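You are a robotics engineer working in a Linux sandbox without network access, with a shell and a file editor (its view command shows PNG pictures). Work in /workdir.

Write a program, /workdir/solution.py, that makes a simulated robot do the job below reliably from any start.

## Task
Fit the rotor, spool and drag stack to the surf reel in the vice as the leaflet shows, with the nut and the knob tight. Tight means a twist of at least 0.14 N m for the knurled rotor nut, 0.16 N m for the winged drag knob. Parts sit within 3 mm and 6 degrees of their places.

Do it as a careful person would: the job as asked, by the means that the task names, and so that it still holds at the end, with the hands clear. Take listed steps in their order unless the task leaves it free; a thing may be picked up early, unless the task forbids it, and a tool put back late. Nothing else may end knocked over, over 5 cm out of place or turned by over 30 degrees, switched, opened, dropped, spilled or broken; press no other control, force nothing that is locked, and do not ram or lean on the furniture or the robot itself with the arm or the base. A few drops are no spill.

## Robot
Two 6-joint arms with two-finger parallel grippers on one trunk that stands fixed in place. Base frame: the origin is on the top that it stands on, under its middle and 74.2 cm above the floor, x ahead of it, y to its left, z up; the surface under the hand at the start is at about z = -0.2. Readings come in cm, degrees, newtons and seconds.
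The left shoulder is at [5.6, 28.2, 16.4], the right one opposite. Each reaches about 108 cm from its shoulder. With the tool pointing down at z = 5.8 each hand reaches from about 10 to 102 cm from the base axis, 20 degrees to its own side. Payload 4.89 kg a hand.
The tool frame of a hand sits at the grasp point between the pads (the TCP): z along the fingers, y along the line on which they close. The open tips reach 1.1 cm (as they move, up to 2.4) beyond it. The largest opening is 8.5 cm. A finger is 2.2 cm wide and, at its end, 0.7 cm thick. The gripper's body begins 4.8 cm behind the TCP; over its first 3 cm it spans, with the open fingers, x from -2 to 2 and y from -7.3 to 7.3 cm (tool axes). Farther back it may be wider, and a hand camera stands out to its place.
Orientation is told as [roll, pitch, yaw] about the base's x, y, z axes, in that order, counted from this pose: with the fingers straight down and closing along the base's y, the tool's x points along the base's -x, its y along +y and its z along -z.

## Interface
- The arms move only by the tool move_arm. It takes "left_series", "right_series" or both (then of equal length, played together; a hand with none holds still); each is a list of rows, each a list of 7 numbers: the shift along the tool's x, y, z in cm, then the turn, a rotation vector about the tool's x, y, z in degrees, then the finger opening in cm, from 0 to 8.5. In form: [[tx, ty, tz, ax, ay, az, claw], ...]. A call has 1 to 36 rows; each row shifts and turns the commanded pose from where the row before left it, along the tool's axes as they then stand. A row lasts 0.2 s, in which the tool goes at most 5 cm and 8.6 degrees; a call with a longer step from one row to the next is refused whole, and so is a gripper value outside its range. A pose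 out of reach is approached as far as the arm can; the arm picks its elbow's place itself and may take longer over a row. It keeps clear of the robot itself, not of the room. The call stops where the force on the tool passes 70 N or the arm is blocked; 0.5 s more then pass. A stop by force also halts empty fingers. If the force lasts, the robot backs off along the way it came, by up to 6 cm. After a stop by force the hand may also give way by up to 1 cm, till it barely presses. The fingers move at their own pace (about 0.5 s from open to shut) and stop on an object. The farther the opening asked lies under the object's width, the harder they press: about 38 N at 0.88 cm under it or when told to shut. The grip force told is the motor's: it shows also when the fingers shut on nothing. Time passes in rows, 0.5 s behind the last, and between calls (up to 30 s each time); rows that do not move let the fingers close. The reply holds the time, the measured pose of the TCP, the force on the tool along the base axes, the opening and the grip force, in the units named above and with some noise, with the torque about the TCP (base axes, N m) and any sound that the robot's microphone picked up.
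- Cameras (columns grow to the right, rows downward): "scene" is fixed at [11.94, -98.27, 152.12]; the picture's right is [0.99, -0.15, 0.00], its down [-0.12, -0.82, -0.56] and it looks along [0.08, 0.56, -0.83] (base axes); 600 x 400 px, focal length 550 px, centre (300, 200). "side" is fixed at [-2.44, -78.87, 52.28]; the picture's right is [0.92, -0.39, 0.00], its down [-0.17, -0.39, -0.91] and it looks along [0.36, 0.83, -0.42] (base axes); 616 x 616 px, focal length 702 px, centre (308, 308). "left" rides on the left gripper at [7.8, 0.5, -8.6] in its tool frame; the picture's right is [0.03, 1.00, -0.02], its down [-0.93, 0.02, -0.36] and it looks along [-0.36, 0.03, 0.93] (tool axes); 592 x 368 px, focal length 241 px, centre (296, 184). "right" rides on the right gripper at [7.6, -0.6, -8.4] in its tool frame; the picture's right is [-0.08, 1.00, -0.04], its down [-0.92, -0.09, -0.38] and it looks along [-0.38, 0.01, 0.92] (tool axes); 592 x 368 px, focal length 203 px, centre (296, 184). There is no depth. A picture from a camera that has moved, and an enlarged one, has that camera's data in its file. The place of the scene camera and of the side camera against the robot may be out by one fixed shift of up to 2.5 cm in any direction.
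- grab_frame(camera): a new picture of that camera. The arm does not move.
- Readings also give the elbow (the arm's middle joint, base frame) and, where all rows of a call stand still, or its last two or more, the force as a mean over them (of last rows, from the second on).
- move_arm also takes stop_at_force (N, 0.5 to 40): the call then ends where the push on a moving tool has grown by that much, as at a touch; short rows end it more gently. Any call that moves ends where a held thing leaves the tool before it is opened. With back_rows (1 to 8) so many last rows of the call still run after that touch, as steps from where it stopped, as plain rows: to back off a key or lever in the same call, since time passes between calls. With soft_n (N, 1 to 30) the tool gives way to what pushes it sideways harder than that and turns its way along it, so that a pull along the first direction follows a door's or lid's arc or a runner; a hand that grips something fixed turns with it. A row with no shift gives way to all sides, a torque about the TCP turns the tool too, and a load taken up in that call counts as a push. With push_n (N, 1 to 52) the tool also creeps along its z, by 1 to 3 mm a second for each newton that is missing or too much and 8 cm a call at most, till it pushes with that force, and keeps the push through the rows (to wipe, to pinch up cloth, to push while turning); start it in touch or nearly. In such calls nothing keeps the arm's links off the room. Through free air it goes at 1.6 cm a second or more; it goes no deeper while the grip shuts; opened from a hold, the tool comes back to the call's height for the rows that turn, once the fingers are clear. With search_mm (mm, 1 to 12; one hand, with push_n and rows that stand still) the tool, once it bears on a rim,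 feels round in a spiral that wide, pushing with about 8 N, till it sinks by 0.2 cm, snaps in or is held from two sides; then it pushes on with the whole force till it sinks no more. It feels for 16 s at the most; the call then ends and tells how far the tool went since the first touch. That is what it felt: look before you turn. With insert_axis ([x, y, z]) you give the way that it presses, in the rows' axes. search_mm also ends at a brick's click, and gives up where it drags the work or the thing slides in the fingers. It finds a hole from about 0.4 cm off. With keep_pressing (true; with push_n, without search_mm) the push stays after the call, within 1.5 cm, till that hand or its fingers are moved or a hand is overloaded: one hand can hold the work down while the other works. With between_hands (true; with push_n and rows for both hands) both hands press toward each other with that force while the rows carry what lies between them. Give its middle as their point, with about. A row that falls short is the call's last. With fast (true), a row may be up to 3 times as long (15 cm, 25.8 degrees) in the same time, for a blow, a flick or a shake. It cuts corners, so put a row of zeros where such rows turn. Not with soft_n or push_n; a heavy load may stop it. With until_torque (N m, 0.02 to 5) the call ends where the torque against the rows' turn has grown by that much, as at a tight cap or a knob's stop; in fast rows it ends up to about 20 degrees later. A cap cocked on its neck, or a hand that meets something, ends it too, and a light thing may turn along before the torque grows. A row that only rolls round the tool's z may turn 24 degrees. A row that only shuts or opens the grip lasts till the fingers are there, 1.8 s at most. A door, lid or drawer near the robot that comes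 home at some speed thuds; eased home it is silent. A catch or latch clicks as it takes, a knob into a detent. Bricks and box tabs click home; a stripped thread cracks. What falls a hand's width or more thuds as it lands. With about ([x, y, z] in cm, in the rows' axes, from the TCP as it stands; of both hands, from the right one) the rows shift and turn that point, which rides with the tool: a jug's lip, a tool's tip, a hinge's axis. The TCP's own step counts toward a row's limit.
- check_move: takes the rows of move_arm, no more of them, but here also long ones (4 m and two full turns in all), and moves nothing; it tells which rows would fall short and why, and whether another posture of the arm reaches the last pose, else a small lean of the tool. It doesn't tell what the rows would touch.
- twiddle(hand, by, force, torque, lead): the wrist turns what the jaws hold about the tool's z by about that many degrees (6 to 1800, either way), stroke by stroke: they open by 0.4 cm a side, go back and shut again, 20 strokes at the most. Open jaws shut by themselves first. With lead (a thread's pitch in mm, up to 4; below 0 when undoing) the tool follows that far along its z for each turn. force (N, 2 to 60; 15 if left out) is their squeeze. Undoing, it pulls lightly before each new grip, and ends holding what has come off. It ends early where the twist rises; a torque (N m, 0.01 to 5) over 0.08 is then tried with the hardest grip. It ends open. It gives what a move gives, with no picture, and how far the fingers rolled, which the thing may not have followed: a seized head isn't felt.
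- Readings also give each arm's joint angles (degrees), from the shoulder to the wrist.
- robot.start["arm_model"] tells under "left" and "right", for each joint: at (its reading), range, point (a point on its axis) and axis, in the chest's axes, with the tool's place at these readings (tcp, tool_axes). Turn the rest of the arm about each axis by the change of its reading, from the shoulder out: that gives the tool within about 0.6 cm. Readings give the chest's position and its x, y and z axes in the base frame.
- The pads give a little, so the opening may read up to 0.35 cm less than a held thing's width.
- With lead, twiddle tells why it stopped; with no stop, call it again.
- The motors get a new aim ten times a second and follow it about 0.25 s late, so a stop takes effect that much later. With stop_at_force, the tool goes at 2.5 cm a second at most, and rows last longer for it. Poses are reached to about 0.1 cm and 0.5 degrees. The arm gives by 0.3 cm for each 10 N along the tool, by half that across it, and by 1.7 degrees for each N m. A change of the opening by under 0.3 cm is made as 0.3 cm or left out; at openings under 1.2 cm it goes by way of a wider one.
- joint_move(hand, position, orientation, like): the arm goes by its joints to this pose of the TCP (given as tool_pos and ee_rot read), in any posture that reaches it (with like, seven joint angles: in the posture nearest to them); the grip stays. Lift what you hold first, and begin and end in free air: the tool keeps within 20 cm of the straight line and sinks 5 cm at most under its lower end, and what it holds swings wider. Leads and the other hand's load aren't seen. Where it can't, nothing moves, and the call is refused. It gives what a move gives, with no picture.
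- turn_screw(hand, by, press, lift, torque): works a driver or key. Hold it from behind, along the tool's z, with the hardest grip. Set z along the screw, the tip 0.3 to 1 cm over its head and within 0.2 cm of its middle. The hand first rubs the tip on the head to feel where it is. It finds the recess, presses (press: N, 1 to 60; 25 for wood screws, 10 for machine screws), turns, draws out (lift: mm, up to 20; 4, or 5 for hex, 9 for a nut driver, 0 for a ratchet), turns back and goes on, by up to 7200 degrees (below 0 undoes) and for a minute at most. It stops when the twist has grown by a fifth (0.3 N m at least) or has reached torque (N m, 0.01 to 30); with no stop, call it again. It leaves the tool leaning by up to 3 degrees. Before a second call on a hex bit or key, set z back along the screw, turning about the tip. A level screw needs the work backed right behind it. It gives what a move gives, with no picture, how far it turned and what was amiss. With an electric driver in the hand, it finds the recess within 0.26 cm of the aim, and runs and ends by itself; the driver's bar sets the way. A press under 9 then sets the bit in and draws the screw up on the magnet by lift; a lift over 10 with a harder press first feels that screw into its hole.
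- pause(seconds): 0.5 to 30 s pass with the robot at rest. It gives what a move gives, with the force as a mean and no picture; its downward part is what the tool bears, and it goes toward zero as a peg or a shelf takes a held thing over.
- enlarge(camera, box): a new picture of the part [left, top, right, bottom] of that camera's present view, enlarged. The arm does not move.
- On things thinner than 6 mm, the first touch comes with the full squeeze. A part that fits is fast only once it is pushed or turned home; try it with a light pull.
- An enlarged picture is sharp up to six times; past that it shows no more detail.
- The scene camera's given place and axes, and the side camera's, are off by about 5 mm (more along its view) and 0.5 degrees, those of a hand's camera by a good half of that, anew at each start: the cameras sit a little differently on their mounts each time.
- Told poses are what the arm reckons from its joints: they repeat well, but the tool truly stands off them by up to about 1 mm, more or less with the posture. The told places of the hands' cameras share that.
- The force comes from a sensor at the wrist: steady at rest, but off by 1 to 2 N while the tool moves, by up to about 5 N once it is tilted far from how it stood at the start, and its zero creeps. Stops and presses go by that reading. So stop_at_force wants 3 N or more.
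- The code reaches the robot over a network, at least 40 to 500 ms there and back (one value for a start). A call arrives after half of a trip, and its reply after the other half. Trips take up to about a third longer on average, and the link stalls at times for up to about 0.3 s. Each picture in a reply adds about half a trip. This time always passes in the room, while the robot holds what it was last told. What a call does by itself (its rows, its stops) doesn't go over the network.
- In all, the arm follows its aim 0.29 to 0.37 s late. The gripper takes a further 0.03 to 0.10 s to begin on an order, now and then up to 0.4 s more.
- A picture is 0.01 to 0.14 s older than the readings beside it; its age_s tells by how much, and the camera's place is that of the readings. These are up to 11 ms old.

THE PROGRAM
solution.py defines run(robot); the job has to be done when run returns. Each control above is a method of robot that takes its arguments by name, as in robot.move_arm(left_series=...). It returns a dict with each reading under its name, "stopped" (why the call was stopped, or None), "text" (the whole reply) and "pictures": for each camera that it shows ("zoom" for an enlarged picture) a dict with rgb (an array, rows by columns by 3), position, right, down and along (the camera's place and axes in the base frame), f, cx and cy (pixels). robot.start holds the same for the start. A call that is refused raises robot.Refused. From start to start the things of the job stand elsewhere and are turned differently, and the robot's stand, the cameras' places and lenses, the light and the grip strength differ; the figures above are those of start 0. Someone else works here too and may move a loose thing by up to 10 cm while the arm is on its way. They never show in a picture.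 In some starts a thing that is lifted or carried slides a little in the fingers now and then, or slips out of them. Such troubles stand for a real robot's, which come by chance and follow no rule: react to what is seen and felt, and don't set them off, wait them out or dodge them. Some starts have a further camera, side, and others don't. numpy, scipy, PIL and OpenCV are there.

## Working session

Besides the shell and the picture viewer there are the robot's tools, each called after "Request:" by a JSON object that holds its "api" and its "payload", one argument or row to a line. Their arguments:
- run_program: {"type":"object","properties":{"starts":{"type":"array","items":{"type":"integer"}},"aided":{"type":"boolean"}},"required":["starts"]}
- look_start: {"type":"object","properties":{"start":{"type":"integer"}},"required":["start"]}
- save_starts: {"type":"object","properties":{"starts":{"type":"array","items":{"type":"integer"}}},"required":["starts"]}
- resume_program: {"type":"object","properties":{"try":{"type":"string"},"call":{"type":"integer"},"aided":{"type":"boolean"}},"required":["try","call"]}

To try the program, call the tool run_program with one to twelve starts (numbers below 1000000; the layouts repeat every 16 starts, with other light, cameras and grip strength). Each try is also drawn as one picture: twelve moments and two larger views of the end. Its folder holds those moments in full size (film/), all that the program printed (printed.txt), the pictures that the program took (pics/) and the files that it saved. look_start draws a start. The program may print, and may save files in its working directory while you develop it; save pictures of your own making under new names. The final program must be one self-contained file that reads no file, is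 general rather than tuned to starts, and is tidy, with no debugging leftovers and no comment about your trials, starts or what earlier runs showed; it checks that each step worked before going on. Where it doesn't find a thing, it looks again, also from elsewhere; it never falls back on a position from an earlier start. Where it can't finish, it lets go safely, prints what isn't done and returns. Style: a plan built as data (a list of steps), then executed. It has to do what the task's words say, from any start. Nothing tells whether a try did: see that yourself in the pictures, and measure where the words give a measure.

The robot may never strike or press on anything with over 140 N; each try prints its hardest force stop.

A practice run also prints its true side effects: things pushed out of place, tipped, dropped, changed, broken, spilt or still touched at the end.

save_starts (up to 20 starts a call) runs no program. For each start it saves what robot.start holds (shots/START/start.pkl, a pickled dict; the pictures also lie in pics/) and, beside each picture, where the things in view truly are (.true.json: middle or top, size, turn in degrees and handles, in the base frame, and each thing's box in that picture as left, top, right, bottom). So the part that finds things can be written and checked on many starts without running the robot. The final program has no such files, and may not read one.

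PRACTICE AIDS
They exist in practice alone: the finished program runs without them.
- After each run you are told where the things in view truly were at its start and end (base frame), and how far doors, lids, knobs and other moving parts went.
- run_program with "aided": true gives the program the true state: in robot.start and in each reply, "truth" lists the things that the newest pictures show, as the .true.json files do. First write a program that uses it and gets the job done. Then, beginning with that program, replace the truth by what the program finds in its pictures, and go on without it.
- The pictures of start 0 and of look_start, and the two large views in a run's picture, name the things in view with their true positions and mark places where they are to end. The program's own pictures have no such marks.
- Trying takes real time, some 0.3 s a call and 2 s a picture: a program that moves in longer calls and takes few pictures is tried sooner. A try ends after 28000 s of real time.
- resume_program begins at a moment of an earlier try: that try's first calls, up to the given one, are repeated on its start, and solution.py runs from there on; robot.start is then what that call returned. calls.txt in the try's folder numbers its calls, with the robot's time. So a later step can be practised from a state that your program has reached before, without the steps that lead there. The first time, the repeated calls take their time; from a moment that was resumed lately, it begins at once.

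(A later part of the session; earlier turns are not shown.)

```bash
cd /workdir && sed -n 1,330p src/g_job.py
```

```text
# ---------------------------------------------------------------- the work

ATTEMPTS = 10        # how often a part is gone for
HOPELESS = 30.0      # the cost at which a grasp is not worth trying
FINGER_PLAY = 1.0    # by how much the fingers open wider than a part
DEEPEST = -6.95      # how far down the shaft the fingertips get before the palm meets its tip
TILTS = (-40, -32, -20, -10, 0, 10, 20, 30, 40, 50, 58)
SURVEY_ROUNDS = (((36, 26), (36, 8), (18, 8), (18, 26)), ((27, 17), (44, 12), (27, 0)))   # ahead, to the arm's own side
GAUGE_VIEWS = ((-90, 14, 8), (-90, -22, 7), (-30, 0, 7), (30, 0, 15), (90, -22, 7), (90, 14, 8))   # yaw, tilt, distance


@dataclass
class Find:
    merit: float
    part: Part
    pose: np.ndarray
    pictures: list


@dataclass
class Grasp:
    cost: float
    arm: Arm
    grip: Grip
    local: np.ndarray   # the tool's pose in the part's frame
    opening: float
    swing: float        # by how much the hand can tilt back with a toppled part, to bring it nearer to upright


def righting_swing(part, local, tilt):
    """The change of the hand's tilt that takes a toppled part a quarter turn towards upright, or 0 if there is none."""
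    swing = -np.sign(tilt) * (90 if part.height > BOARD / 1.2 else 98)
    top = (local @ turn(Y * swing) @ inverse(local))[:3, :3] @ part.top
    gain = angle_between(Z, np.array(part.top)) - angle_between(Z, top)
    return swing if gain > 80 and TILTS[0] <= tilt + swing <= TILTS[-1] else 0


class Job:
    """The skills from which the steps of the plan are made."""

    def __init__(self, robot, parts):
        self.bench = Bench(parts)
        self.pilot = Pilot(robot, self.bench)
        self.tips = {}                          # the reel's frame as each arm has measured it
        self.yaws = dict.fromkeys(parts, 0.0)   # how each fitted part is turned against the reel

    # -------- looking round

    def survey(self):
        for spots in SURVEY_ROUNDS:
            for arm, (x, y) in itertools.product(self.pilot.arms, spots):
                self.bench.pictures += self.pilot.look_down(x, -y * arm.linkage.inward, [arm])
            if self.bench.pictures and self.bench.find_reel():
                self.bench.map_surroundings()
                return
        raise Trouble("the reel is not to be seen")

    def gauge(self, arm):
        """Measures the shaft from several sides, and with it how the camera truly sits on the hand."""
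        tip, views = place(self.bench.reel), []
        for yaw, tilt, distance in GAUGE_VIEWS:
            tool = hand_down(tip, heading(tip - arm.linkage.shoulder) + yaw) @ turn(Y * tilt) @ shift(-Z * distance)
            if self.pilot.can_stand(arm, tool):
                self.pilot.travel(arm, tool)
                views.append(arm.look_at(tip - Z * 5, 4.6))
        if len(views) >= 4 and (tip := arm.camera.calibrate(views, tip)) is not None:
            self.tips[arm] = shift(tip)
        self.trace("gauge", SHAFT, self.tips.get(arm), views, x=np.r_[place(arm.camera.correction), rotvec_of(arm.camera.correction)], good=float(arm in self.tips))

    def measure_reel(self):
        for arm in 2 * self.pilot.arms[::-1]:
            if arm not in self.tips:
                self.gauge(arm)
            if arm in self.tips:
                self.bench.reel[:3, 3] = place(self.tips[arm])
        if not self.tips:
            raise Trouble("the shaft could not be measured")
        self.bench.fix_reel(place(self.bench.reel))
        for tip in self.tips.values():
            tip[:3, :3] = self.bench.reel[:3, :3]

    def bother(self, arm, spot):
        """How unhandy it is for an arm to work at this spot."""
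        return abs(norm((spot[:2] - arm.linkage.shoulder[:2])) - 45) / 40 + 0.25 * (arm is not self.pilot.arm)

    def arms_for(self, spot):
        return sorted(self.tips, key=lambda arm: self.bother(arm, spot))

    def overlooks(self):
        return carry(self.bench.reel, grid([-14, 2, 16], [-28, -9, 9, 28], [0]).reshape(-1, 3))[:, :2]

    def look_down(self, spot):
        pictures = self.pilot.look_down(*spot[:2], self.arms_for(spot))
        for picture in pictures:
            self.bench.note(picture)
        return pictures

    def peer_at(self, spot):
        """Looks from the side at a place that the reel hides from above."""
        for arm in self.arms_for(spot):
            with contextlib.suppress(Trouble):
                self.bench.note(self.pilot.close_up(arm, spot, 3, []).levelled(spot, 7))
                return

    def take_stock(self):
        """Picks out the parts in the pictures, and looks at what is least well seen while any is missing."""
        bench = self.bench
        for picture in bench.pictures:
            bench.note(picture)
        spots = list(self.overlooks())
        while spots and not bench.all_sighted():
            distances = cdist(spots, [place(picture.pose)[:2] for picture in bench.pictures]).min(1)
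            if distances.max() < 14:
                break
            bench.pictures += self.look_down(spots.pop(distances.argmax()))
        bench.map_surroundings()

    # -------- finding a part

    def recognise(self, part, spot, pictures):
        """The part as the pictures show it near this spot, or None."""
        pose, support = hunt(part, spot, 1.2, pictures)
        if support < 0.75:
            pose, support = max((pose, support), hunt(part, spot, 3.2, pictures), key=lambda fit: fit[1])
        colour = np.mean([likeness(part, pose, picture) for picture in pictures])
        self.trace("inspect", part, pose, pictures, support=support, colour=colour, foot=pose[2, 3] - self.bench.height, top=np.array(part.top))
        if support < 0.6 or support * colour < part.recognised_at or not -0.4 < pose[2, 3] - self.bench.height < 2.2:
            return None
        if part.radius * np.radians(tilt_of(pose)) < 0.2:
            pose = shift(part.middle(pose) - Z * part.height / 2) @ turn(Z * heading(pose[:3, 0]))
            pose[2, 3] = min(pose[2, 3], self.bench.height + 2 * BOARD)
        return Find(support * colour, part, pose, pictures)

    def inspect(self, arms, guises, spot):
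        """Looks closely at a spot, with the first of the arms that can. Returns the best find of a part's guises, or None."""
        for arm in arms:
            with contextlib.suppress(Trouble):
                pictures = self.pilot.close_ups(arm, spot + Z * guises[0].height / 2, guises[0].radius)
                finds = [self.recognise(part, spot, pictures) for part in guises]
                return max(filter(None, finds), key=lambda find: find.merit, default=None)
        return None

    def spots_to_try(self, part, last_seen):
        """Where the part may be: first by the pictures at hand, then by new ones, the nearest to its last place first."""
        yield from self.bench.leads(part, 0.45)[:4]
        for spot in sorted(self.overlooks(), key=lambda spot: norm(spot - last_seen[:2])):
            self.look_down(spot)
            yield from self.bench.leads(part, 0.4)[:2]
        for spot in carry(self.bench.reel, grid([-3, 1, 5], [-3, 3], [-SHAFT_HEIGHT]).reshape(-1, 3)):
            self.peer_at(spot)
            yield from [lead for lead in self.bench.leads(part, 0.2) if norm(lead - spot) < 7][:1]
        yield from self.bench.leads(part, 0.15)[:6]

    def find(self, part, guises, last_seen):
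        for spot in self.spots_to_try(part, last_seen):
            self.bench.forget(spot, 1.6, [part])
            found = self.inspect(self.arms_for(spot), guises, spot)
            if found and norm(aside := (place(found.pose) - spot) * [1, 1, 0]) > 1.2:
                found = self.inspect(self.arms_for(spot), guises, spot + aside)
            if found:
                return found
        raise Trouble(f"the {part.name} is nowhere to be seen")

    # -------- taking it

    def clutter(self, part, pose, pictures):
        """Low things next to the part on which a fingertip might land: edges that stand up, or what covers the bench."""
        chart = Chart(place(pose) - part.radius - 2, place(pose) + part.radius + 2, 0.04)
        top = self.bench.ground_under(part, pose) + BOARD
        found = np.ones(chart.shape, bool)
        for picture in pictures:
            flat = picture.from_above(cv2.GaussianBlur(picture.colours, (0, 0), 1), chart, top - 0.1)
            sharp = norm(cv2.Laplacian(cv2.GaussianBlur(np.log(flat + 20), (0, 0), 1), -1)) > 0.025
            sharp, bare = ndimage.binary_dilation(sharp, iterations=2), is_bare(cv2.blur(flat, (5, 5)))
            brink = np.all([ndimage.binary_dilation(ndimage.binary_erosion(side, iterations=12, border_value=1), iterations=26)
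                            for side in (bare, ~bare)], axis=0)
            found &= ndimage.binary_erosion(picture.from_above(picture.unhidden, chart, top), iterations=8)
            found &= sharp | ~bare if top < self.bench.height + BOARD + 0.5 else sharp & ~brink
        places = chart.places(4 * np.argwhere(found[::4, ::4]))
        places = places[norm(places - part.middle(pose)[:2]) > part.radius + 0.4]
        return balls(np.c_[places, np.full(len(places), top)], 0)

    def grasps(self, arm, part, pose, failed):
        """All ways to lay hold of the part, rated without regard to what is round it."""
        floor = self.bench.ground_under(part, pose) + 0.15 - pose[2, 3]
        for grip in part.grips + part.dabs:
            plays = [0] if isinstance(grip, Dab) else [FINGER_PLAY, FINGER_PLAY / 2]
            for yaw, tilt, play in itertools.product(grip.yaws, TILTS, plays):
                if (local := grip.tool(yaw, tilt, floor)) is not None:
                    changes = [inverse(old) @ pose @ local for old in failed]
                    repeats = sum(min(abs(change[1, 1]), change[2, 2]) > 0.85 and norm(place(change)) < 3 for change in changes)
                    effort = norm(rotvec_of(inverse(arm.tool) @ pose @ local)) / 1500
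                    swing = righting_swing(part, local, tilt)
                    slant = 0 if swing else max(tilt / 45, -tilt / 15) + 3 * part.toppled
                    cost = grip.demerit + slant + 0.6 * (FINGER_PLAY - play) + effort + 3 * repeats
                    yield Grasp(cost, arm, grip, local, grip.width + play, swing)

    def best_grasp(self, arm, step, part, pose, clutter, failed):
        obstacles, ground = self.pilot.surroundings(arm, place(pose)), self.bench.ground_under(part, pose)
        best = Grasp(HOPELESS, arm, None, None, 0, 0)
        for grasp in sorted(self.grasps(arm, part, pose, failed), key=lambda grasp: grasp.cost):
            if grasp.cost >= best.cost:
                break
            tool = pose @ grasp.local
            stations = [tool @ shift(-Z * 8)]
            if step.yaw is not None and not part.toppled:
                stations += [self.on_shaft(arm, height, step.yaw) @ grasp.local for height in (3, step.seat)]
            if any(arm.linkage.posture(station, spare=5) is None for station in stations):
                continue
            swept = hand_boxes(grasp.opening)
            swept[:, 2, 0] -= 8
            lowest = carry(tool, corners_of(swept))[..., 2].min(1) - ground
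            room = min(self.pilot.room(arm, tool, swept, obstacles, low=True), lowest[4:].min(),
                       self.pilot.room(arm, stations[0], hand_boxes(grasp.opening), obstacles, low=True))
            in_the_way = np.sum(np.clip(1 - gaps_to_boxes(swept[:2], tool, clutter) / 0.6, 0, 1))
            grasp.cost += crowding(room) + min(in_the_way / 25, 1.5) + 10 * max(0.05 - lowest[:2].min(), 0)
            best = min(best, grasp, key=lambda grasp: grasp.cost)
        return best

    def choose_grasp(self, step, part, pose, pictures, failed):
        """The best grasp of either arm. If it is the other arm's, that one takes its own look at the part if it can."""
        clutter = self.clutter(part, pose, pictures)
        grasp = min((self.best_grasp(arm, step, part, pose, clutter, failed) for arm in self.tips),
                    key=lambda grasp: grasp.cost + self.bother(grasp.arm, place(pose)))
        if grasp.arm is not self.pilot.arm and (found := self.inspect([grasp.arm], [part], place(pose))):
            pose = found.pose
            grasp = self.best_grasp(grasp.arm, step, part, pose, clutter, failed)
        if grasp.cost >= HOPELESS:
            raise Trouble(f"neither hand can get at the {part.name}")
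        self.trace("grasp", part, pose, pictures, cost=grasp.cost, side=grasp.arm.side, tilt=angle_between(-Z, grasp.local[:3, 2]), swing=grasp.swing, kind=type(grasp.grip).__name__, _clutter=clutter, _local=grasp.local)
        return grasp, pose

    def back_out(self, arm):
        arm.glide(self.pilot.standoff(arm, arm.tool, -arm.tool[:3, 2], 3), 2)

    def approach(self, part, pose, grasp):
        """Brings the fingers slowly into place, with a last look at the part on the way."""
        arm, tool = grasp.arm, pose @ grasp.local
        hover = tool @ shift(-Z * (part.height - grasp.grip.low + 0.9))
        arm.claw = grasp.opening
        self.pilot.travel(arm, self.pilot.standoff(arm, hover, -tool[:3, 2], 5))
        try:
            if arm.feel(hover, TOUCH, 0.45):
                raise Trouble(f"the hand met something on its way to the {part.name}")
            arm.settle(hover)
            picture = arm.look_at(part.middle(pose), 1.15 * part.radius + 0.8)
            picture.mask(self.pilot.surroundings(arm, place(pose)), part.middle(pose))
            now, support = refine(part, pose, [picture], near(pose, [0.04] * 3 + [0.5] * 3, pose))
            self.trace("hover", part, now, [picture], support=support, colour=likeness(part, now, picture), d=place(now) - place(pose))
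            if support < 0.3 and picture.shows(picture.project(carry(pose, part.edges[0].points))).mean() > 0.2:
                raise Lost(f"the {part.name} has been moved")
            arm.feel(tool, TOUCH, 0.3)
            if norm(place(arm.tool) - place(tool)) > 0.25:
                raise Trouble(f"the fingers met something beside the {part.name}")
        except Trouble:
            self.back_out(arm)
            raise

    def bear_down(self, arm, force):
        arm.feel(shift(-Z * 0.8) @ arm.tool, TOUCH, 0.1)
        arm.bear([arm.tool] * 6, force)

    def take(self, part, pose, grasp):
        arm, grip = grasp.arm, grasp.grip
        if isinstance(grip, Pinch):
            self.bear_down(arm, 6)
            arm.claw = grip.width - 0.28
            arm.bear([arm.tool] * 3, 6)
        else:
            arm.grip(0)
        self.trace("gripped", part, pose, [], w=arm.opening, F=arm.force)
        if abs(arm.opening - grip.width) > 0.35 or arm.squeeze < 3:
            arm.grip(max(arm.opening + 0.4, grasp.opening))
            self.back_out(arm)
            raise Trouble(f"the fingers did not shut squarely on the {part.name}")
        arm.load = part, inverse(arm.tool) @ pose
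        self.bench.forget(place(pose), part.radius + 0.7)

    def lift(self, arm, pose):
        on_a_peg = pose[2, 3] > self.bench.height + 1.6 * BOARD
        arm.glide(shift((1.2 if on_a_peg else 0.4) * pose[:3, 2]) @ arm.tool, 0.4)
        self.back_out(arm)

    def drag_clear(self, arm, part, pose):
        """Drags the part under the fingertips to where there is more room round it. Returns that spot."""
        obstacles = self.pilot.surroundings(arm, place(pose))
        column = moved(shift(place(pose)), rod(Z * 0.5, Z * 10, 0.5))

        def demerit(way):
            steps = [shift(way * share) for share in (0.25, 0.5, 0.75, 1)]
            scraping = min(min(gap_between(moved(step @ pose, part.body), obstacles),
                               self.pilot.room(arm, step @ arm.tool, arm.boxes(), obstacles, low=True)) for step in steps)
            elbow_room = gap_between(swollen(moved(steps[-1], column), part.radius), obstacles)
            return 10 * max(0.3 - scraping, 0) - elbow_room + 2 * self.bench.covered(place(pose) + way, part.radius)

        way, start = min(4 * level(np.arange(0, 360, 15)), key=demerit), place(arm.tool)
        self.bear_down(arm, 4)
        arm.bear(arm.line(shift(way) @ arm.tool, 0.3), 4, stop_at_force=10)
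        self.trace("dragged", part, None, [], way=way, went=place(arm.tool) - start, F=arm.force)
        spot = place(pose) + place(arm.tool) - start
        self.back_out(arm)
        return spot

    def check_load(self, arm):
        """Sees how the part lies in the fingers now. Returns how far it is off from where it was thought to be."""
        part, held = arm.load
        if min(abs(arm.opening - grip.width) for grip in part.grips) > 0.5:
            raise Lost(f"the {part.name} slipped out of the fingers")
        pose = arm.tool @ held
        picture = arm.look_at(part.middle(pose), 1.15 * part.radius + 0.9)
        pinch = arm.tool @ shift(Z * (finger_reach(arm.opening) - 0.5))
        now, support = refine(part, pose, [picture], near(pose, [0.03, 0.02, 0.02, 1, 1, 1], pinch))
        self.trace("held", part, now, [picture], support=support, colour=likeness(part, now, picture), d=place(inverse(arm.tool) @ now) - place(held), r=rotvec_of(inverse(arm.tool) @ now @ inverse(held)), _expected=pose)
        if support < 0.65:
            guesses = [pinch @ shift(Z * depth) @ turn([roll, pitch, 0]) @ inverse(pinch) @ pose
                       for depth in (-0.3, 0, 0.3, 0.6) for roll in (-3, 0, 3) for pitch in range(-24, 25, 8)]
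            slid = locate(part, guesses, within(1.1, 0.1, 0.15, step=0.04) @ pinch[:3, :3].T, [picture],
                          near(pose, [0.2, 0.02, 0.1, 2, 4, 1], pinch))
            now, support = max((now, support), slid, key=lambda fit: fit[1])
            self.trace("slid", part, now, [picture], support=support, colour=likeness(part, now, picture), d=place(inverse(arm.tool) @ now) - place(held), r=rotvec_of(inverse(arm.tool) @ now @ inverse(held)))
        if support > 0.45:
            arm.load = part, inverse(arm.tool) @ now
        return np.max(norm(moved(arm.load[1], part.body) - moved(held, part.body)))

    # -------- putting it on the shaft

    def on_shaft(self, arm, height, yaw=0.0):
        return self.tips[arm] @ shift(Z * height) @ turn(Z * yaw)

    def awkwardness(self, arm, tool, opening):
```

```bash
cd /workdir && sed -n 331,611p src/g_job.py; cat src/h_plan.py; cat x14.py x_trace.py
```

```text
        """How cramped a pose at the shaft is, and how far the hand has to turn to take it."""
        obstacles = self.pilot.surroundings(arm, place(self.bench.reel))
        if arm.linkage.posture(tool, spare=5) is None:
            return np.inf
        room = self.pilot.room(arm, tool, hand_boxes(opening), obstacles)
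        return crowding(room) + norm(rotvec_of(inverse(arm.tool) @ tool)) / 1500

    def roomiest_yaw(self, arm, yaws, height, local, opening):
        """The best of these turns about the shaft for a hand that stands so against this height on the shaft."""
        return min(yaws, key=lambda yaw: self.awkwardness(arm, self.on_shaft(arm, height, yaw) @ local, opening))

    def foot_height(self, arm):
        return (inverse(self.tips[arm]) @ arm.tool @ arm.load[1])[2, 3]

    def rise(self, arm):
        arm.glide(self.pilot.standoff(arm, arm.tool, Z, max(self.bench.reel[2, 3] + 6.5 - arm.tool[2, 3], 1)), 2)

    def thread(self, arm, step):
        """Lowers the part in the fingers over the shaft as far as the hand can go, and lets go of it."""
        part, held = arm.load
        yaws = range(0, 360, 15) if step.yaw is None else [step.yaw]
        yaw = self.yaws[part] = self.roomiest_yaw(arm, yaws, step.seat, inverse(held), arm.opening + FINGER_PLAY)

        def tool_for(height):
            return self.on_shaft(arm, height, yaw) @ inverse(arm.load[1])

        self.pilot.travel(arm, tool_for(3))
        for attempt in range(4):
            for _ in range(4):
                arm.glide(tool_for(1), 1)
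                if self.check_load(arm) < 0.2:
                    break
            arm.settle(tool_for(0.5))
            fingertips = carry(inverse(arm.load[1]), Z * finger_reach(arm.opening))[2]
            lowest = max(step.seat - 0.15, DEEPEST - fingertips)
            hit = arm.feel(tool_for(max(lowest, -0.8)), TOUCH, 0.15)
            self.trace("down", part, None, [], hit=hit, foot=self.foot_height(arm), F=arm.force)
            if self.foot_height(arm) > -0.3:
                arm.bear([arm.tool] * 2, 6, search_mm=3)
                self.trace("searched", part, None, [], foot=self.foot_height(arm), F=arm.force, text=arm.readings["stopped"])
            elif not hit:
                arm.feel(tool_for(lowest), TOUCH, 0.4)
                self.trace("down", part, None, [], foot=self.foot_height(arm), F=arm.force)
            if self.foot_height(arm) < -0.2:
                arm.release(arm.opening + FINGER_PLAY)
                self.rise(arm)
                return
        self.rise(arm)
        raise Trouble(f"the {part.name} does not go over the shaft")

    def press(self, arm, step, force):
        """Presses on a fitted part with the fingertips, astride the shaft. Returns by how much they stop too high."""
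        opening, face = step.press.opening, step.press.face
        local = hand_down(Z * finger_reach(opening))
        expected = max(step.seat + face, step.press.deepest)
        yaws = range(0, 360, 30) if len(step.part.yaws) == 1 else self.yaws[step.part] + np.array([90, 270])
        yaw = self.roomiest_yaw(arm, yaws, expected, local, opening)

        def tool_for(height):
            return self.on_shaft(arm, max(height, step.press.deepest), yaw) @ local

        above = tool_for(max(expected, 0) + 2.5)
        arm.claw = opening
        self.pilot.travel(arm, above)
        if not arm.feel(tool_for(expected + 0.5), TOUCH, 0.5) or force > TOUCH:
            arm.feel(tool_for(expected - 0.5), force, 0.12)
        excess = arm.tool[2, 3] - tool_for(expected)[2, 3]
        self.trace("pressed", step.part, None, [], excess=excess, F=arm.force)
        arm.glide(above, 2.5)
        return excess

    def set_down(self, arm, tool):
        """Lowers the part in the fingers towards this pose of the tool until it rests, and lets go without a nudge."""
        self.pilot.travel(arm, self.pilot.standoff(arm, shift(Z) @ tool, -tool[:3, 2], 5))
        if not arm.feel(shift(Z) @ tool, TOUCH, 0.45):
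            arm.feel(tool, TOUCH)
        for _ in range(2):
            arm.release(arm.opening + FINGER_PLAY / 2)
        arm.glide(shift(Z * 0.2) @ arm.tool @ shift(-Z * 1.5), 0.5)
        self.back_out(arm)

    def put_back(self, arm, pose, grasp):
        """Sets the part in the fingers down where it was taken from."""
        tool = pose @ grasp.local
        self.set_down(arm, shift(place(pose) - place(tool @ arm.load[1])) @ tool)

    def turn_over(self, arm, grasp):
        """Lays a toppled part down in the open, as much nearer to upright as the grasp allows. Returns the spot."""
        laid = grasp.local @ turn(Y * grasp.swing)
        bounds = bounds_of(moved(laid @ arm.load[1], arm.load[0].body))
        laid = shift(-np.r_[bounds[:2].mean(1), bounds[2, 0] + 0.1]) @ laid
        obstacles, boxes = self.pilot.surroundings(arm), hand_boxes(WIDE_OPEN)
        spots = sorted(self.bench.open_spots(), key=lambda open_spot: norm(open_spot[0] - place(self.bench.reel)) / 6
                       + 3 * self.bother(arm, open_spot[0]) - min(open_spot[1], 7))

        def cramp(stand):
            """The hand has to lean there now, and the other way when it takes the part again."""
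            tools = [stand @ turn(Z * side) @ laid @ shift(-Z * off) for side in (0, 180) for off in (0, 8)]
            return sum(crowding(max(self.pilot.room(arm, tool, boxes, obstacles, low=True), -1) - 1) * weight
                       for tool, weight in zip(tools, (1, 1, 0.1, 0.1)))

        stands = [shift(spot) @ turn(Z * yaw) for spot, _ in spots[:30] for yaw in range(0, 360, 30)]
        if not stands:
            raise Trouble("there is no open place on the bench")
        stand = stands[np.argmin([cramp(stand) + rank / len(stands) for rank, stand in enumerate(stands)])]
        self.trace("laying", arm.load[0], stand, [], cramp=cramp(stand), at=place(stand))
        self.set_down(arm, stand @ laid)
        return place(stand)

    def sees_seated(self, arm, step):
        """Whether the camera shows the part on its seat, from where the hand is or else from two more sides."""
        part, pictures = step.part, []
        seat = self.on_shaft(arm, step.seat, self.yaws[part])
        while len(pictures) < 3:
            pictures.append(self.pilot.close_up(arm, part.middle(seat), part.radius, pictures) if pictures
                            else arm.look_at(part.middle(seat), part.radius + 1.5))
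            pose, support = refine(part, seat, pictures[-1:], near(seat, [0.02] * 3 + [0.5] * 3, seat))
            self.trace("seated", part, pose, pictures[-1:], support=support, colour=likeness(part, pose, pictures[-1]))
            if support > 0.5 and likeness(part, pose, pictures[-1]) > 0.42:
                return True
        return False

    def is_home(self, arm, step):
        """Whether the part is on its seat. Where the fingertips reach it, they press it home and feel its height."""
        within_reach = step.seat + step.press.face > step.press.deepest
        if not within_reach and self.sees_seated(arm, step):
            return True
        for force in (10, 20, 35):
            excess = self.press(arm, step, force)
            if excess < 0.22:
                return (within_reach and excess > -0.25) or self.sees_seated(arm, step)
        raise Trouble(f"the {step.part.name} sticks {excess:.1f} cm above its seat")

    def align(self, arm, step):
        """Turns a fitted part about the shaft until it stands as the leaflet shows. Tells whether it had to."""
        part, seat = step.part, self.on_shaft(arm, step.seat, step.yaw)
        for attempt in range(5):
            pictures = self.pilot.close_ups(arm, part.middle(seat), part.radius)
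            pose, support = refine(part, best_turn(part, seat, range(360), pictures), pictures)
            error = heading((inverse(seat) @ pose)[:3, 0])
            self.trace("aligned", part, pose, pictures, support=support, error=error)
            if abs(error) < 3:
                return attempt > 0
            turns = [seat @ turn(Z * yaw) for yaw in np.linspace(error, 0, int(abs(error) / 3) + 2)]
            hold = min((grip.tool(yaw, 0, 0) for grip in part.grips for yaw in grip.yaws),
                       key=lambda hold: sum(self.awkwardness(arm, stop @ hold, 2) for stop in [*turns[::8], seat]))
            apart = arm.claw = part.grips[0].width + FINGER_PLAY
            self.pilot.travel(arm, self.pilot.standoff(arm, turns[0] @ hold, Z, 5))
            if not arm.feel(turns[0] @ hold, TOUCH, 0.4):
                arm.grip(0)
                arm.play([pose @ hold for pose in turns[1:]], stop_at_force=12)
                self.trace("turned", part, None, [], F=arm.force, M=arm.moment, w=arm.opening, stopped=arm.readings["stopped"])
                arm.grip(apart)
            self.rise(arm)
        raise Trouble(f"the {part.name} stays turned by {error:.0f} degrees")

    def bring(self, step, found, failed):
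        """One try at getting a part that was found onto the shaft. Tells whether it left the fingers near the shaft."""
        part, pose, grasp, lifted = found.part, found.pose, None, False
        try:
            grasp, pose = self.choose_grasp(step, part, pose, found.pictures, failed)
            failed.append(pose @ grasp.local)
            self.approach(part, pose, grasp)
            if isinstance(grasp.grip, Dab):
                self.bench.expect(step.part, self.drag_clear(grasp.arm, part, pose))
                return False
            self.take(part, pose, grasp)
            lifted = True
            self.lift(grasp.arm, pose)
            if part.toppled:
                self.bench.expect(step.part, self.turn_over(grasp.arm, grasp))
                return False
            self.thread(grasp.arm, step)
            return True
        except Lost as loss:
            print(f"Looking again: {loss}.")
            if lifted:
                failed.pop()
        except Trouble as trouble:
            print(f"Trying again: {trouble}.")
            if lifted and grasp.arm.load:
                self.put_back(grasp.arm, pose, grasp)
                lifted = False
            if not lifted:
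                self.bench.expect(step.part, place(pose))
        return lifted and norm(place(grasp.arm.tool) - place(self.bench.reel)) < 11

    def fit(self, step):
        part, failed, last_seen = step.part, [], place(self.bench.reel)
        for _ in range(ATTEMPTS):
            at_the_shaft = self.bring(step, self.find(part, [part], last_seen), failed)
            arm = self.pilot.arm
            last_seen = carry(arm.tool, Z * 2)
            if at_the_shaft and self.is_home(arm, step):
                if step.yaw is not None:
                    self.align(arm, step)
                self.bench.mount(part, self.on_shaft(arm, step.seat, self.yaws[part]))
                return
            self.look_down(last_seen)
        raise Trouble(f"the {part.name} could not be brought to the shaft")

    # -------- screwing it down

    def wring(self, arm, enough):
        """Grips the part and turns it on in small steps. Returns the greatest twist that it has withstood."""
        arm.rest()
        idle, greatest = arm.moment[2], 0.0
        arm.grip(0)
        for _ in range(12):
            arm.play([arm.tool @ turn(Z * 3.5)])
            at_once = arm.moment[2]
            arm.rest()
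            greatest = max(greatest, (at_once + arm.moment[2]) / 2 - idle)
            self.trace("twist", None, None, [], M=(at_once + arm.moment[2]) / 2 - idle, w=arm.opening)
            if greatest >= enough:
                break
        return greatest

    def screw_down(self, arm, step, height):
        """Screws a part down from this height in half turns, then wrings it until it withstands well over the twist asked for."""
        part, grip = step.part, step.part.grips[0]
        apart, twists = 2 * part.radius + FINGER_PLAY, []
        tools = [self.on_shaft(arm, height, self.yaws[part]) @ grip.tool(yaw, 0, 0) for yaw in grip.yaws]
        tool = min((tool for tool in tools if arm.linkage.posture(tool) is not None),
                   key=lambda tool: abs(arm.linkage.posture(tool)[5] + 50))
        arm.claw = apart
        self.pilot.travel(arm, self.pilot.standoff(arm, tool, Z, 3))
        if arm.feel(tool, TOUCH, 0.5):
            raise Trouble(f"the fingers do not get round the {part.name}")
        for _ in range(30):
            arm.settle(tool)
            if not twists:
                arm.grip(0)
                stroke = 90 - arm.posture[5]
                resisted = arm.play(arm.roll(stroke), until_torque=0.12, push_n=3)
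                self.trace("stroke", part, None, [], stopped=bool(resisted), M=arm.moment[2], F=arm.force, w=arm.opening)
                arm.grip(apart)
                height = max(height - THREAD_PITCH * stroke / 360, step.seat)
            if twists or resisted:
                twist = self.wring(arm, 1.6 * step.twist)
                arm.grip(apart)
                if twist > step.twist:
                    twists.append(twist)
                if twist >= 1.6 * step.twist or sum(twist > 1.15 * step.twist for twist in twists) == 3:
                    break
            arm.follow(arm.roll(-180 if arm.posture[5] > 30 else 0))
            tool = self.on_shaft(arm, height) @ grip.tool(heading(-(inverse(self.tips[arm]) @ arm.tool)[:3, 0]), 0, 0)
        else:
            raise Trouble(f"the {part.name} does not get tight")
        self.yaws[part] = heading(-(inverse(self.tips[arm]) @ arm.tool)[:3, 0])
        self.rise(arm)
        excess = self.press(arm, step, TOUCH)
        if excess > 0.25:
            raise Trouble(f"the {part.name} is fast {excess:.1f} cm above its seat")

    def tighten(self, step):
        """Tightens a part. If it has dragged along the one under it, that is set right and the twist is tried again."""
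        for height in (step.seat + THREAD_LENGTH, step.seat, step.seat, step.seat):
            self.screw_down(self.pilot.arm, step, height)
            if step.over is None or not self.align(self.pilot.arm, step.over):
                return
        raise Trouble(f"the {step.part.name} keeps turning the {step.over.part.name}")

    # -------- leaving

    def let_go(self):
        """Frees the working hand wherever it is. What it holds is first lowered until it rests on something."""
        arm = self.pilot.arm
        if arm.load:
            arm.feel(shift(Z * (self.bench.height - arm.tool[2, 3])) @ arm.tool, TOUCH, 0.45)
        arm.release(arm.opening + FINGER_PLAY)
        self.back_out(arm)

    def withdraw(self):
        for arm in self.pilot.arms:
            self.pilot.park(arm)

    def trace(self, *a, **k):
        pass


# ---------------------------------------------------------------- the plan

THREAD_PITCH = 0.1
THREAD_LENGTH = 0.62


@dataclass(frozen=True)
class Do:
    what: str
    skill: object

    def __str__(self):
        return self.what

    def execute(self, job):
        self.skill(job)


@dataclass(frozen=True)
class Press:
    """How a part is pressed home: the fingers' opening, the height of the face they meet, how far down they get."""
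    opening: float
    face: float
    deepest: float = DEEPEST


@dataclass(frozen=True)
class Fit:
    """Put a part on the shaft. Its foot ends at the height seat, counted from the shaft's tip."""
    part: Part
    seat: float
    press: Press
    yaw: float = None   # its turn against the reel, if that matters

    def __str__(self):
        return f"fit the {self.part.name}"

    def execute(self, job):
        job.fit(self)


@dataclass(frozen=True)
class Tighten:
    """Screw a part down to its seat, with at least this twist (N m)."""
    part: Part
    seat: float
    press: Press
    twist: float
    over: Fit = None   # the step that fitted the part under it, if that one has to keep its turn

    def __str__(self):
        return f"tighten the {self.part.name}"

    def execute(self, job):
        job.tighten(self)


INTO_THE_SPOOL = Press(1.1, 0.15, deepest=-1.4)
FIT_ROTOR = Fit(ROTOR, -7.33, Press(1.7, 2.15), yaw=0)
PLAN = [
    Do("survey the bench", Job.survey),
    Do("measure the reel", Job.measure_reel),
    Do("take stock of the parts", Job.take_stock),
    Fit(BEARING, -7.98, Press(1.5, 0.8)),
    Fit(CLUTCH, -7.15, Press(1.7, 1.2)),
    Fit(HOOD, -7.6, Press(1.7, 1.85)),
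    FIT_ROTOR,
    Fit(NUT, -4.53, Press(1.4, 1.35)),
    Tighten(NUT, -5.15, Press(1.4, 1.35), twist=0.14, over=FIT_ROTOR),
    Fit(CLICK, -3.78, Press(1.2, 0.75)),
    Fit(SPOOL, -5.15, Press(4.0, 4.35)),
    Fit(CARBON, -2.58, INTO_THE_SPOOL),
    Fit(STEEL, -2.43, INTO_THE_SPOOL),
    Fit(CARBON, -2.28, INTO_THE_SPOOL),
    Fit(BRONZE, -2.13, INTO_THE_SPOOL),
    Fit(CARBON, -1.98, INTO_THE_SPOOL),
    Fit(PLATE, -1.8, Press(1.2, 0.6)),
    Fit(KNOB, -0.55, Press(1.4, 2.3)),
    Tighten(KNOB, -1.17, Press(1.4, 2.3), twist=0.16),
    Do("take the hands away", Job.withdraw),
]


def run(robot):
    job = Job(robot, [step.part for step in PLAN if isinstance(step, Fit)])
    for index, step in enumerate(PLAN):
        try:
            step.execute(job)
        except Trouble as trouble:
            print(f"Could not {step}: {trouble}.")
            print("Not done: " + "; ".join(map(str, PLAN[index:])) + ".")
            for way_out in (job.let_go, job.withdraw):
                with contextlib.suppress(Trouble):
                    way_out()
            return
        print(f"Done: {step}.")


# experiment: lay each part on its side, then upside down, and photograph it
import dataclasses
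def _lying(part):
    r, h = part.grips[-1].width / 2, part.height
    zc = {"winged drag knob": .6, "pressure plate": .1, "roller clutch": .6}.get(part.name, h / 2)
    st = shift(Z * r) @ turn(Y * 90) @ shift(-Z * h / 2)
    return Part(part.name, r, 2 * r, part.edges, part.bands, (Grip(2 * r, r - .6, r - .25, (0, 180), (max(0, .9 - h / 2) + h / 2 - zc, 0)),), moved(st, part.body), top=(1, 0, 0))
_refine = refine
def _shoot(job, part, spot, tag):
    arm = job.pilot.arm
    job.pilot.close_up(arm, spot, 6, [])
    t = [t for t in arm.readings["truth"] if t["name"] == part.name]
    if not t:
        print("gone", part.name); return None, None
    c = np.array(t[0]["centre"]); P = []
    for _ in range(3): P.append(job.pilot.close_up(arm, c, part.radius, P))
    job.trace(tag, part, shift(c), P, _axis=job.axis)
    return t[0], P
def _turn(job, part, pose, pictures):
    global refine
    failed = []
    for _ in range(3):
        clutter = job.clutter(part, pose, pictures)
        grasp = min((job.best_grasp(a, PLAN0[3], part, pose, clutter, failed) for a in job.tips), key=lambda g: g.cost + job.bother(g.arm, place(pose)))
        print("   grasp", grasp.arm.side, round(grasp.cost, 2), angle_between(-Z, grasp.local[:3, 2]), grasp.swing)
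        failed.append(pose @ grasp.local)
        try:
            refine = lambda part, pose, *a: (pose, 1.0)
            job.approach(part, pose, grasp)
            job.take(part, pose, grasp); break
        except Trouble as e: print("again", e)
        finally: refine = _refine
    else: raise Trouble("no grasp")
    job.lift(grasp.arm, pose)
    held = grasp.arm.load[1]
    spot = job.turn_over(grasp.arm, grasp)
    return spot, grasp.arm.tool @ held
def _occupy(job, part, c):
    b = job.bench
    b.bare &= norm(b.chart.places(grid(*map(np.arange, b.chart.shape))) - c[:2]) > part.radius - .8
    b.expect(part, np.array(c))
def _exp(job):
    for part in EXP_PARTS:
        try:
            found = job.find(part, [part], place(job.bench.reel))
            fake = dataclasses.replace(part, top=(0, 0, -1), grips=part.grips[-1:] if part is KNOB else (Grip(3.28, -.36, 0, floor=-.7),) if part is PLATE else part.grips)
            spot, pose = _turn(job, fake, found.pose, found.pictures)
            job.axis = pose[:3, 2]
            t, P = _shoot(job, part, spot, "side")
            if t and 75 < t["tilt"] < 110:
                L = _lying(part)
                spot, pose = _turn(job, L, shift([*t["centre"][:2], job.bench.height]) @ turn(Z * heading(-job.axis)), P)
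                job.axis = -Z
                t, P = _shoot(job, part, spot, "under")
            if t: _occupy(job, part, t["centre"])
        except Trouble as e:
            print("FAILED", part.name, e); job.let_go()
    for arm, (x, y) in itertools.product(job.pilot.arms, SURVEY_ROUNDS[0]):
        job.trace("resurvey", None, None, job.pilot.look_down(x, -y * arm.linkage.inward, [arm]), _truth=arm.readings["truth"])
EXP_PARTS = (CLUTCH, HOOD, NUT, CLICK, BEARING, SPOOL, PLATE, KNOB)
PLAN0 = PLAN; PLAN = PLAN[:3] + [Do("exp", _exp)]
_i0 = Job.__init__
Job.__init__ = lambda self, robot, parts: _i0(self, robot, [s.part for s in PLAN0 if isinstance(s, Fit)])


# ---- development tracing
import pickle, time, traceback
LOG = []; np.set_printoptions(suppress=True, linewidth=200)
def _trace(self, tag, part, pose, pictures, **values):
    rd = self.pilot.arm.readings
    truth = [t for t in rd.get("truth", []) if part is not None and t["name"] == part.name] if pictures else []
    if pose is not None and truth:
        truth = [min(truth, key=lambda t: norm(place(pose) - t["centre"]))]
    if tag in ("twist", "stroke"):
        values["true"] = [(t["yaw"], t["foot_top_z"][0]) for t in rd.get("truth", []) if ("nut" in t["name"] or "knob" in t["name"]) and t["centre"][2] > 10]
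    if tag == "gripped": values["g"] = rd[self.pilot.arm.side + "_grasp_force"]
    f = lambda v: np.round(v, 2) if isinstance(v, (float, np.ndarray, np.floating)) else v
    print(f"  [{len(LOG)} c{CALLS[0]} t{rd['clock']:.0f}] {tag}", *(f"{k}={f(v)}" for k, v in values.items() if k[0] != "_"),
          *([f"at {place(pose).round(2)} tilt {tilt_of(pose):.1f} yaw {heading(pose[:3, 0]):.1f}"] if pose is not None and pictures and tag != "grasp" else []),
          *([f"TRUE {t['centre'][:2]} {t['foot_top_z'][0]} tilt {t['tilt']} yaw {t['yaw']}" for t in truth] if tag != "grasp" else []), flush=True)
    LOG.append(dict(tag=tag, part=part and part.name, pose=pose, values=values, truth=truth, pictures=[_pack(p) for p in pictures]))
def _pack(p):
    return {k: getattr(p, k) for k in ("tool", "opening", "rgb", "size", "f", "centre", "told")} | {"corr": p.camera.correction, "mask": np.packbits(p.unhidden)}
Job.trace = _trace
CALLS = [0]; MOVES = []; SEEN = []
_call = Arm.call
def _counted(self, control, **arguments):
    CALLS[0] += 1
    reply = _call(self, control, **arguments)
    for line in reply["text"].split("\n"):
        if any(w in line for w in ("sound", "heard", "thud", "out of reach", "search")): print("     NOTE", CALLS[0], line[:170])
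    MOVES.append((CALLS[0], self.side, control, {k: v for k, v in arguments.items() if "series" not in k}, self.tool, reply["text"]))
    for t in reply.get("truth", []): SEEN.append((CALLS[0], t)) if control in ("enlarge", "grab_frame") or reply.get("stopped") else 0
    if reply.get("stopped") and not any(k in arguments for k in ("stop_at_force", "until_torque")): print("     STOP", CALLS[0], reply["stopped"][:70], place(self.tool))
    return reply
Arm.call = _counted
_init = Job.__init__
JOBS = []
def _new(self, *a):
    _init(self, *a); JOBS.append(self)
Job.__init__ = _new
_run = run
def run(robot):
    t = time.time()
    try:
        _run(robot)
    except Exception:
        traceback.print_exc(file=__import__("sys").stdout)
    finally:
        j = JOBS[0]
        pickle.dump(dict(log=LOG, moves=MOVES, seen=SEEN, reel=j.bench.reel, height=j.bench.height, tips={a.side: v for a, v in j.tips.items()}, walls=j.bench.walls,
                         survey=[_pack(p) for p in j.bench.pictures], start=robot.start), open("log.pkl", "wb"))
        print(f"real {time.time() - t:.0f} s, cpu {time.process_time():.0f} s" + "\n" * 1 + " " * 4000)
```

```bash
cd /workdir && ./build.sh x14.py x_trace.py && python -c "import solution" && cat t39.py off.py ov.sh v2.py pr.py
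```

```text
from off import *
import solution as S,time
L=load('035_start131')
j=S.Job(Fake(L['start']),[]);b=j.bench
b.pictures=L['survey'];b.reel=L['reel'];b.height=L['height'];b.map_surroundings()
j.tips={a:L['tips'].get(a.side,L['reel']) for a in j.pilot.arms}
for p in b.pictures:b.note(p)
j.set_down=lambda arm,tool:print('   lay',place(tool),tool[:3,2],j.pilot.gaps(arm,arm.linkage.posture(tool),arm.boxes(),j.pilot.surroundings(arm)))
for part in S.EXP_PARTS:
    e=[e for e in L['log'] if e['tag']=='grasp' and e['part']==part.name][0]
    fake=S.dataclasses.replace(part,top=(0,0,-1), grips=part.grips[-1:] if part is S.KNOB else (S.Grip(3.28, -.36, 0, floor=-.7),) if part is S.PLATE else part.grips)
    for q in(fake,S._lying(part)):
        t=time.time()
        g=min((j.best_grasp(a,S.PLAN0[3],q,e['pose'],e['values']['_clutter'],[]) for a in j.tips),key=lambda g:g.cost+j.bother(g.arm,place(e['pose'])))
        print(part.name,g.arm.side,g.cost,angle_between(-Z,g.local[:3,2]),g.swing)
        g.arm.load=q,inverse(g.local);j.turn_over(g.arm,g);g.arm.load=None
    print(time.time()-t)
from lg import *
np.set_printoptions(suppress=True,linewidth=170,precision=2)
class Fake:
    class Refused(Exception): pass
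    def __init__(s,start): s.start=start
def job_of(L,note=True):
    j=Job(Fake(L['start']),[s.part for s in PLAN if isinstance(s,Fit)]);b=j.bench
    b.pictures=L['survey'];b.reel=L['reel'];b.height=L['height'];b.map_surroundings()
    j.tips={a:L['tips'].get(a.side,L['reel']) for a in j.pilot.arms}
    if note:
        for p in b.pictures:b.note(p)
    return j
def put(arm,tool):
    arm.readings[arm.side+'_tool_pos']=place(tool);arm.readings[arm.side+'_ee_rot']=Rotation.from_matrix((tool@hand_down([0,0,0]))[:3,:3]).as_euler('xyz',degrees=True)
def silhouette(im,p,shape,col=(255,0,0)):
    m=np.zeros(im.shape[:2],np.uint8);d=carry(inverse(p.pose),shape[:,:3])[:,2];ok=d>shape[:,3]+2
    for u,r in zip(p.project(shape[ok,:3]),p.f*shape[ok,3]/d[ok]):
        if np.abs(u).max()<1e4: cv2.circle(m,u.astype(int).tolist(),int(r),1,-1)
    cv2.drawContours(im,cv2.findContours(m,cv2.RETR_EXTERNAL,cv2.CHAIN_APPROX_NONE)[0],-1,col,1);return im
def wire(im,p,boxes,pose,col=(0,255,0)):
    for b in boxes:
        c=p.project(carry(pose,grid(*b)))
        for ax in range(3):
            for u,v in np.moveaxis(c,ax,2).reshape(-1,2,2):
                if max(np.abs(u).max(),np.abs(v).max())<1e4: cv2.line(im,u.astype(int).tolist(),v.astype(int).tolist(),col,1,cv2.LINE_AA)
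    return im
def bright(p): return np.ascontiguousarray((255*np.clip(p.colours/230,0,1)**.7).astype(np.uint8))
#!/bin/bash
# overview of a run: ./ov.sh 023
for d in runs/$1_*; do echo "== ${d#runs/} $(grep -c '^Done' $d/printed.txt)/20"; grep -E "^(Trying|Looking|Could|[A-Za-z]*Error)|NOTE|STOP" $d/printed.txt | grep -v "it sank" | tr -s ' ' | cut -c1-150 | uniq -c | sed 's/^ *1 //'; done
from off import *
# python v2.py cols width RUN:i,i,.. RUN:i ...
ims=[]
for a in sys.argv[3:]:
    r,idx=a.split(':');L=load(r)
    for i in idx.split(','):
        e=L['log'][int(i)]
        for p in e['pictures']:
            im=draw(PARTS[e['part']],e['pose'],p,im=bright(p),text=f"{r} {i} {e['tag']}")
            if '_local' in e['values'] and e['values']['_local'] is not None:
                for u in p.project(e['values']['_clutter'][:,:3]): cv2.circle(im,u.astype(int).tolist(),2,(0,0,255),-1)
                wire(im,p,finger_boxes(PARTS[e['part']].grips[0].width+1)[:2],e['pose']@e['values']['_local'])
            ims.append(im)
mont(ims,int(sys.argv[1]),w=int(sys.argv[2]))
import sys,re,glob
# compact view of printed.txt: python pr.py RUN [from-word [to-word]]
f=(glob.glob(f'runs/{sys.argv[1]}/printed.txt')+glob.glob(f'runs/{sys.argv[1]}*/printed.txt'))[0]
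T=open(f).read()
if len(sys.argv)>2: T=T[T.index(sys.argv[2]):]
if len(sys.argv)>3: T=T[:T.index(sys.argv[3])]
last=None
for l in T.split('\n'):
    l=re.sub(' +',' ',l).strip()
    if not l: continue
    m=re.match(r'\[(\d+) c(\d+) t\d+\] (\w+) ?(.*)',l)
    if not m: print('\n'+l[:170],end='');last=None;continue
    i,c,tag,r=m.groups()
    if tag in('twist','stroke'):
        print((f' |{tag}@{c}' if last!=tag else '')+' '+re.search(r'M=(\S+)',r)[1]+'!'*('True' in r),end='')
    else:
        if tag!='released': r=r.split(' at [')[0]
        print(f' |{i}:{tag}@{c}',r.replace('support=','s').replace('colour=','c'),end='')
    last=tag
print()
```

Request:
{"api": "run_program", "payload": {
  "starts": [131,140],
  "aided": true
}}

```text
start 131: the program ran to its end; ended at 888 s after 429 calls; force stops 0; side effects: dg spool is still touched; picture: runs/036_start131/film.png
truly, at the start (base frame, cm): pinion bearing middle [25.9, -11.1, 0.7], turned -91.0 degrees; roller clutch middle [40.3, -39.0, -0.1], turned -4.0 degrees; clutch hood middle [30.5, -35.4, 0.0], turned -11.0 degrees; surf reel rotor middle [15.0, -20.9, 2.0], turned 0.0 degrees; click wheel middle [47.9, 35.0, -0.5], turned 94.0 degrees; surf reel spool middle [18.8, -1.8, 1.3], turned 171.0 degrees; carbon drag disc middle [32.1, 14.3, 0.8], turned -72.0 degrees; steel drag disc middle [31.6, 20.8, 0.8], turned 86.0 degrees; carbon drag disc middle [38.5, 21.5, 0.8], turned -97.0 degrees; bronze drag disc middle [31.0, 27.6, 0.8], turned 82.0 degrees; carbon drag disc middle [39.2, 14.8, 0.8], turned 99.0 degrees; pressure plate middle [38.0, 28.2, 1.0], turned 86.0 degrees; knurled rotor nut middle [15.9, 5.3, -0.2], turned -37.0 degrees; winged drag knob middle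 [57.3, 24.6, 0.2], turned -77.0 degrees; leaflet middle [60.6, -8.5, 12.3], turned -80.0 degrees; white parts board middle [33.1, -19.0, -0.1], turned -91.0 degrees
truly, at the end (base frame, cm): pinion bearing middle [49.0, 27.0, 0.2], turned 29.0 degrees; roller clutch middle [15.9, -11.9, 0.5], turned -180.0 degrees; clutch hood middle [7.0, -11.9, 1.0], turned 61.0 degrees; surf reel rotor middle [15.0, -20.9, 2.0], turned 0.0 degrees; click wheel middle [49.0, 20.9, 0.2], turned 120.0 degrees; surf reel spool middle [7.7, 30.2, 2.1], turned 97.0 degrees; carbon drag disc middle [32.1, 14.3, 0.8], turned -72.0 degrees; steel drag disc middle [31.6, 20.8, 0.8], turned 86.0 degrees; carbon drag disc middle [38.5, 21.5, 0.8], turned -97.0 degrees; bronze drag disc middle [31.0, 27.6, 0.8], turned 82.0 degrees; carbon drag disc middle [39.2, 14.7, 0.8], turned 99.0 degrees; pressure plate middle [12.4, 18.8, -0.6], turned -127.0 degrees; knurled rotor nut middle [16.0, 15.0, 0.2], turned -90.0 degrees; winged drag knob middle [54.1, 28.0, 0.2], turned -77.0 degrees; white parts board middle [33.1, -19.0, -0.1], turned -91.0 degrees; red scrap tray middle [24.4, -48.5, 0.2], turned -62.0 degrees

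start 140: the program ran to its end; ended at 675 s after 324 calls; force stops 0; side effects: none; picture: runs/036_start140/film.png
truly, at the start (base frame, cm): pinion bearing middle [15.9, -19.6, 0.9], turned 171.0 degrees; roller clutch middle [13.5, 7.2, 0.5], turned 173.0 degrees; clutch hood middle [27.2, -17.0, 1.5], turned 130.0 degrees; surf reel rotor middle [34.0, -12.0, 3.4], turned 26.0 degrees; click wheel middle [39.5, 35.3, 0.1], turned -113.0 degrees; surf reel spool middle [22.9, -12.5, 2.7], turned -179.0 degrees; carbon drag disc middle [36.9, 18.8, 1.4], turned -112.0 degrees; steel drag disc middle [35.9, 12.1, 1.4], turned -117.0 degrees; carbon drag disc middle [31.0, 26.5, 1.4], turned -116.0 degrees; bronze drag disc middle [30.0, 19.9, 1.4], turned 72.0 degrees; carbon drag disc middle [29.0, 13.2, 1.4], turned -118.0 degrees; pressure plate middle [38.0, 25.4, 1.6], turned 70.0 degrees; knurled rotor nut middle [23.8, 16.5, 1.2], turned 40.0 degrees; winged drag knob middle [5.6, 10.7, 0.9], turned 29.0 degrees; leaflet middle [56.5, 8.4, 13.0], turned -80.0 degrees; white parts board middle [27.3, -20.2, 0.5], turned -59.0 degrees
truly, at the end (base frame, cm): pinion bearing middle [4.1, -12.0, 0.8], turned -120.0 degrees; roller clutch middle [16.1, -3.0, 1.1], turned 180.0 degrees; clutch hood middle [24.7, -25.6, 1.5], turned 122.0 degrees; surf reel rotor middle [34.0, -12.0, 3.4], turned 26.0 degrees; click wheel middle [13.0, 18.0, 0.8], turned 120.0 degrees; surf reel spool middle [13.2, -9.1, 2.8], turned 180.0 degrees; carbon drag disc middle [36.9, 18.7, 1.4], turned -112.0 degrees; steel drag disc middle [35.9, 12.1, 1.4], turned -117.0 degrees; carbon drag disc middle [31.0, 26.5, 1.4], turned -116.0 degrees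; bronze drag disc middle [30.0, 19.8, 1.4], turned 72.0 degrees; carbon drag disc middle [29.0, 13.1, 1.4], turned -123.0 degrees; pressure plate middle [19.9, 9.3, 0.0], turned 164.0 degrees; knurled rotor nut middle [27.1, 16.7, 1.2], turned 40.0 degrees; winged drag knob middle [5.6, 10.7, 0.9], turned 29.0 degrees; white parts board middle [30.4, 19.8, 0.7], turned -99.0 degrees; white parts board middle [27.3, -20.2, 0.5], turned -59.0 degrees
```

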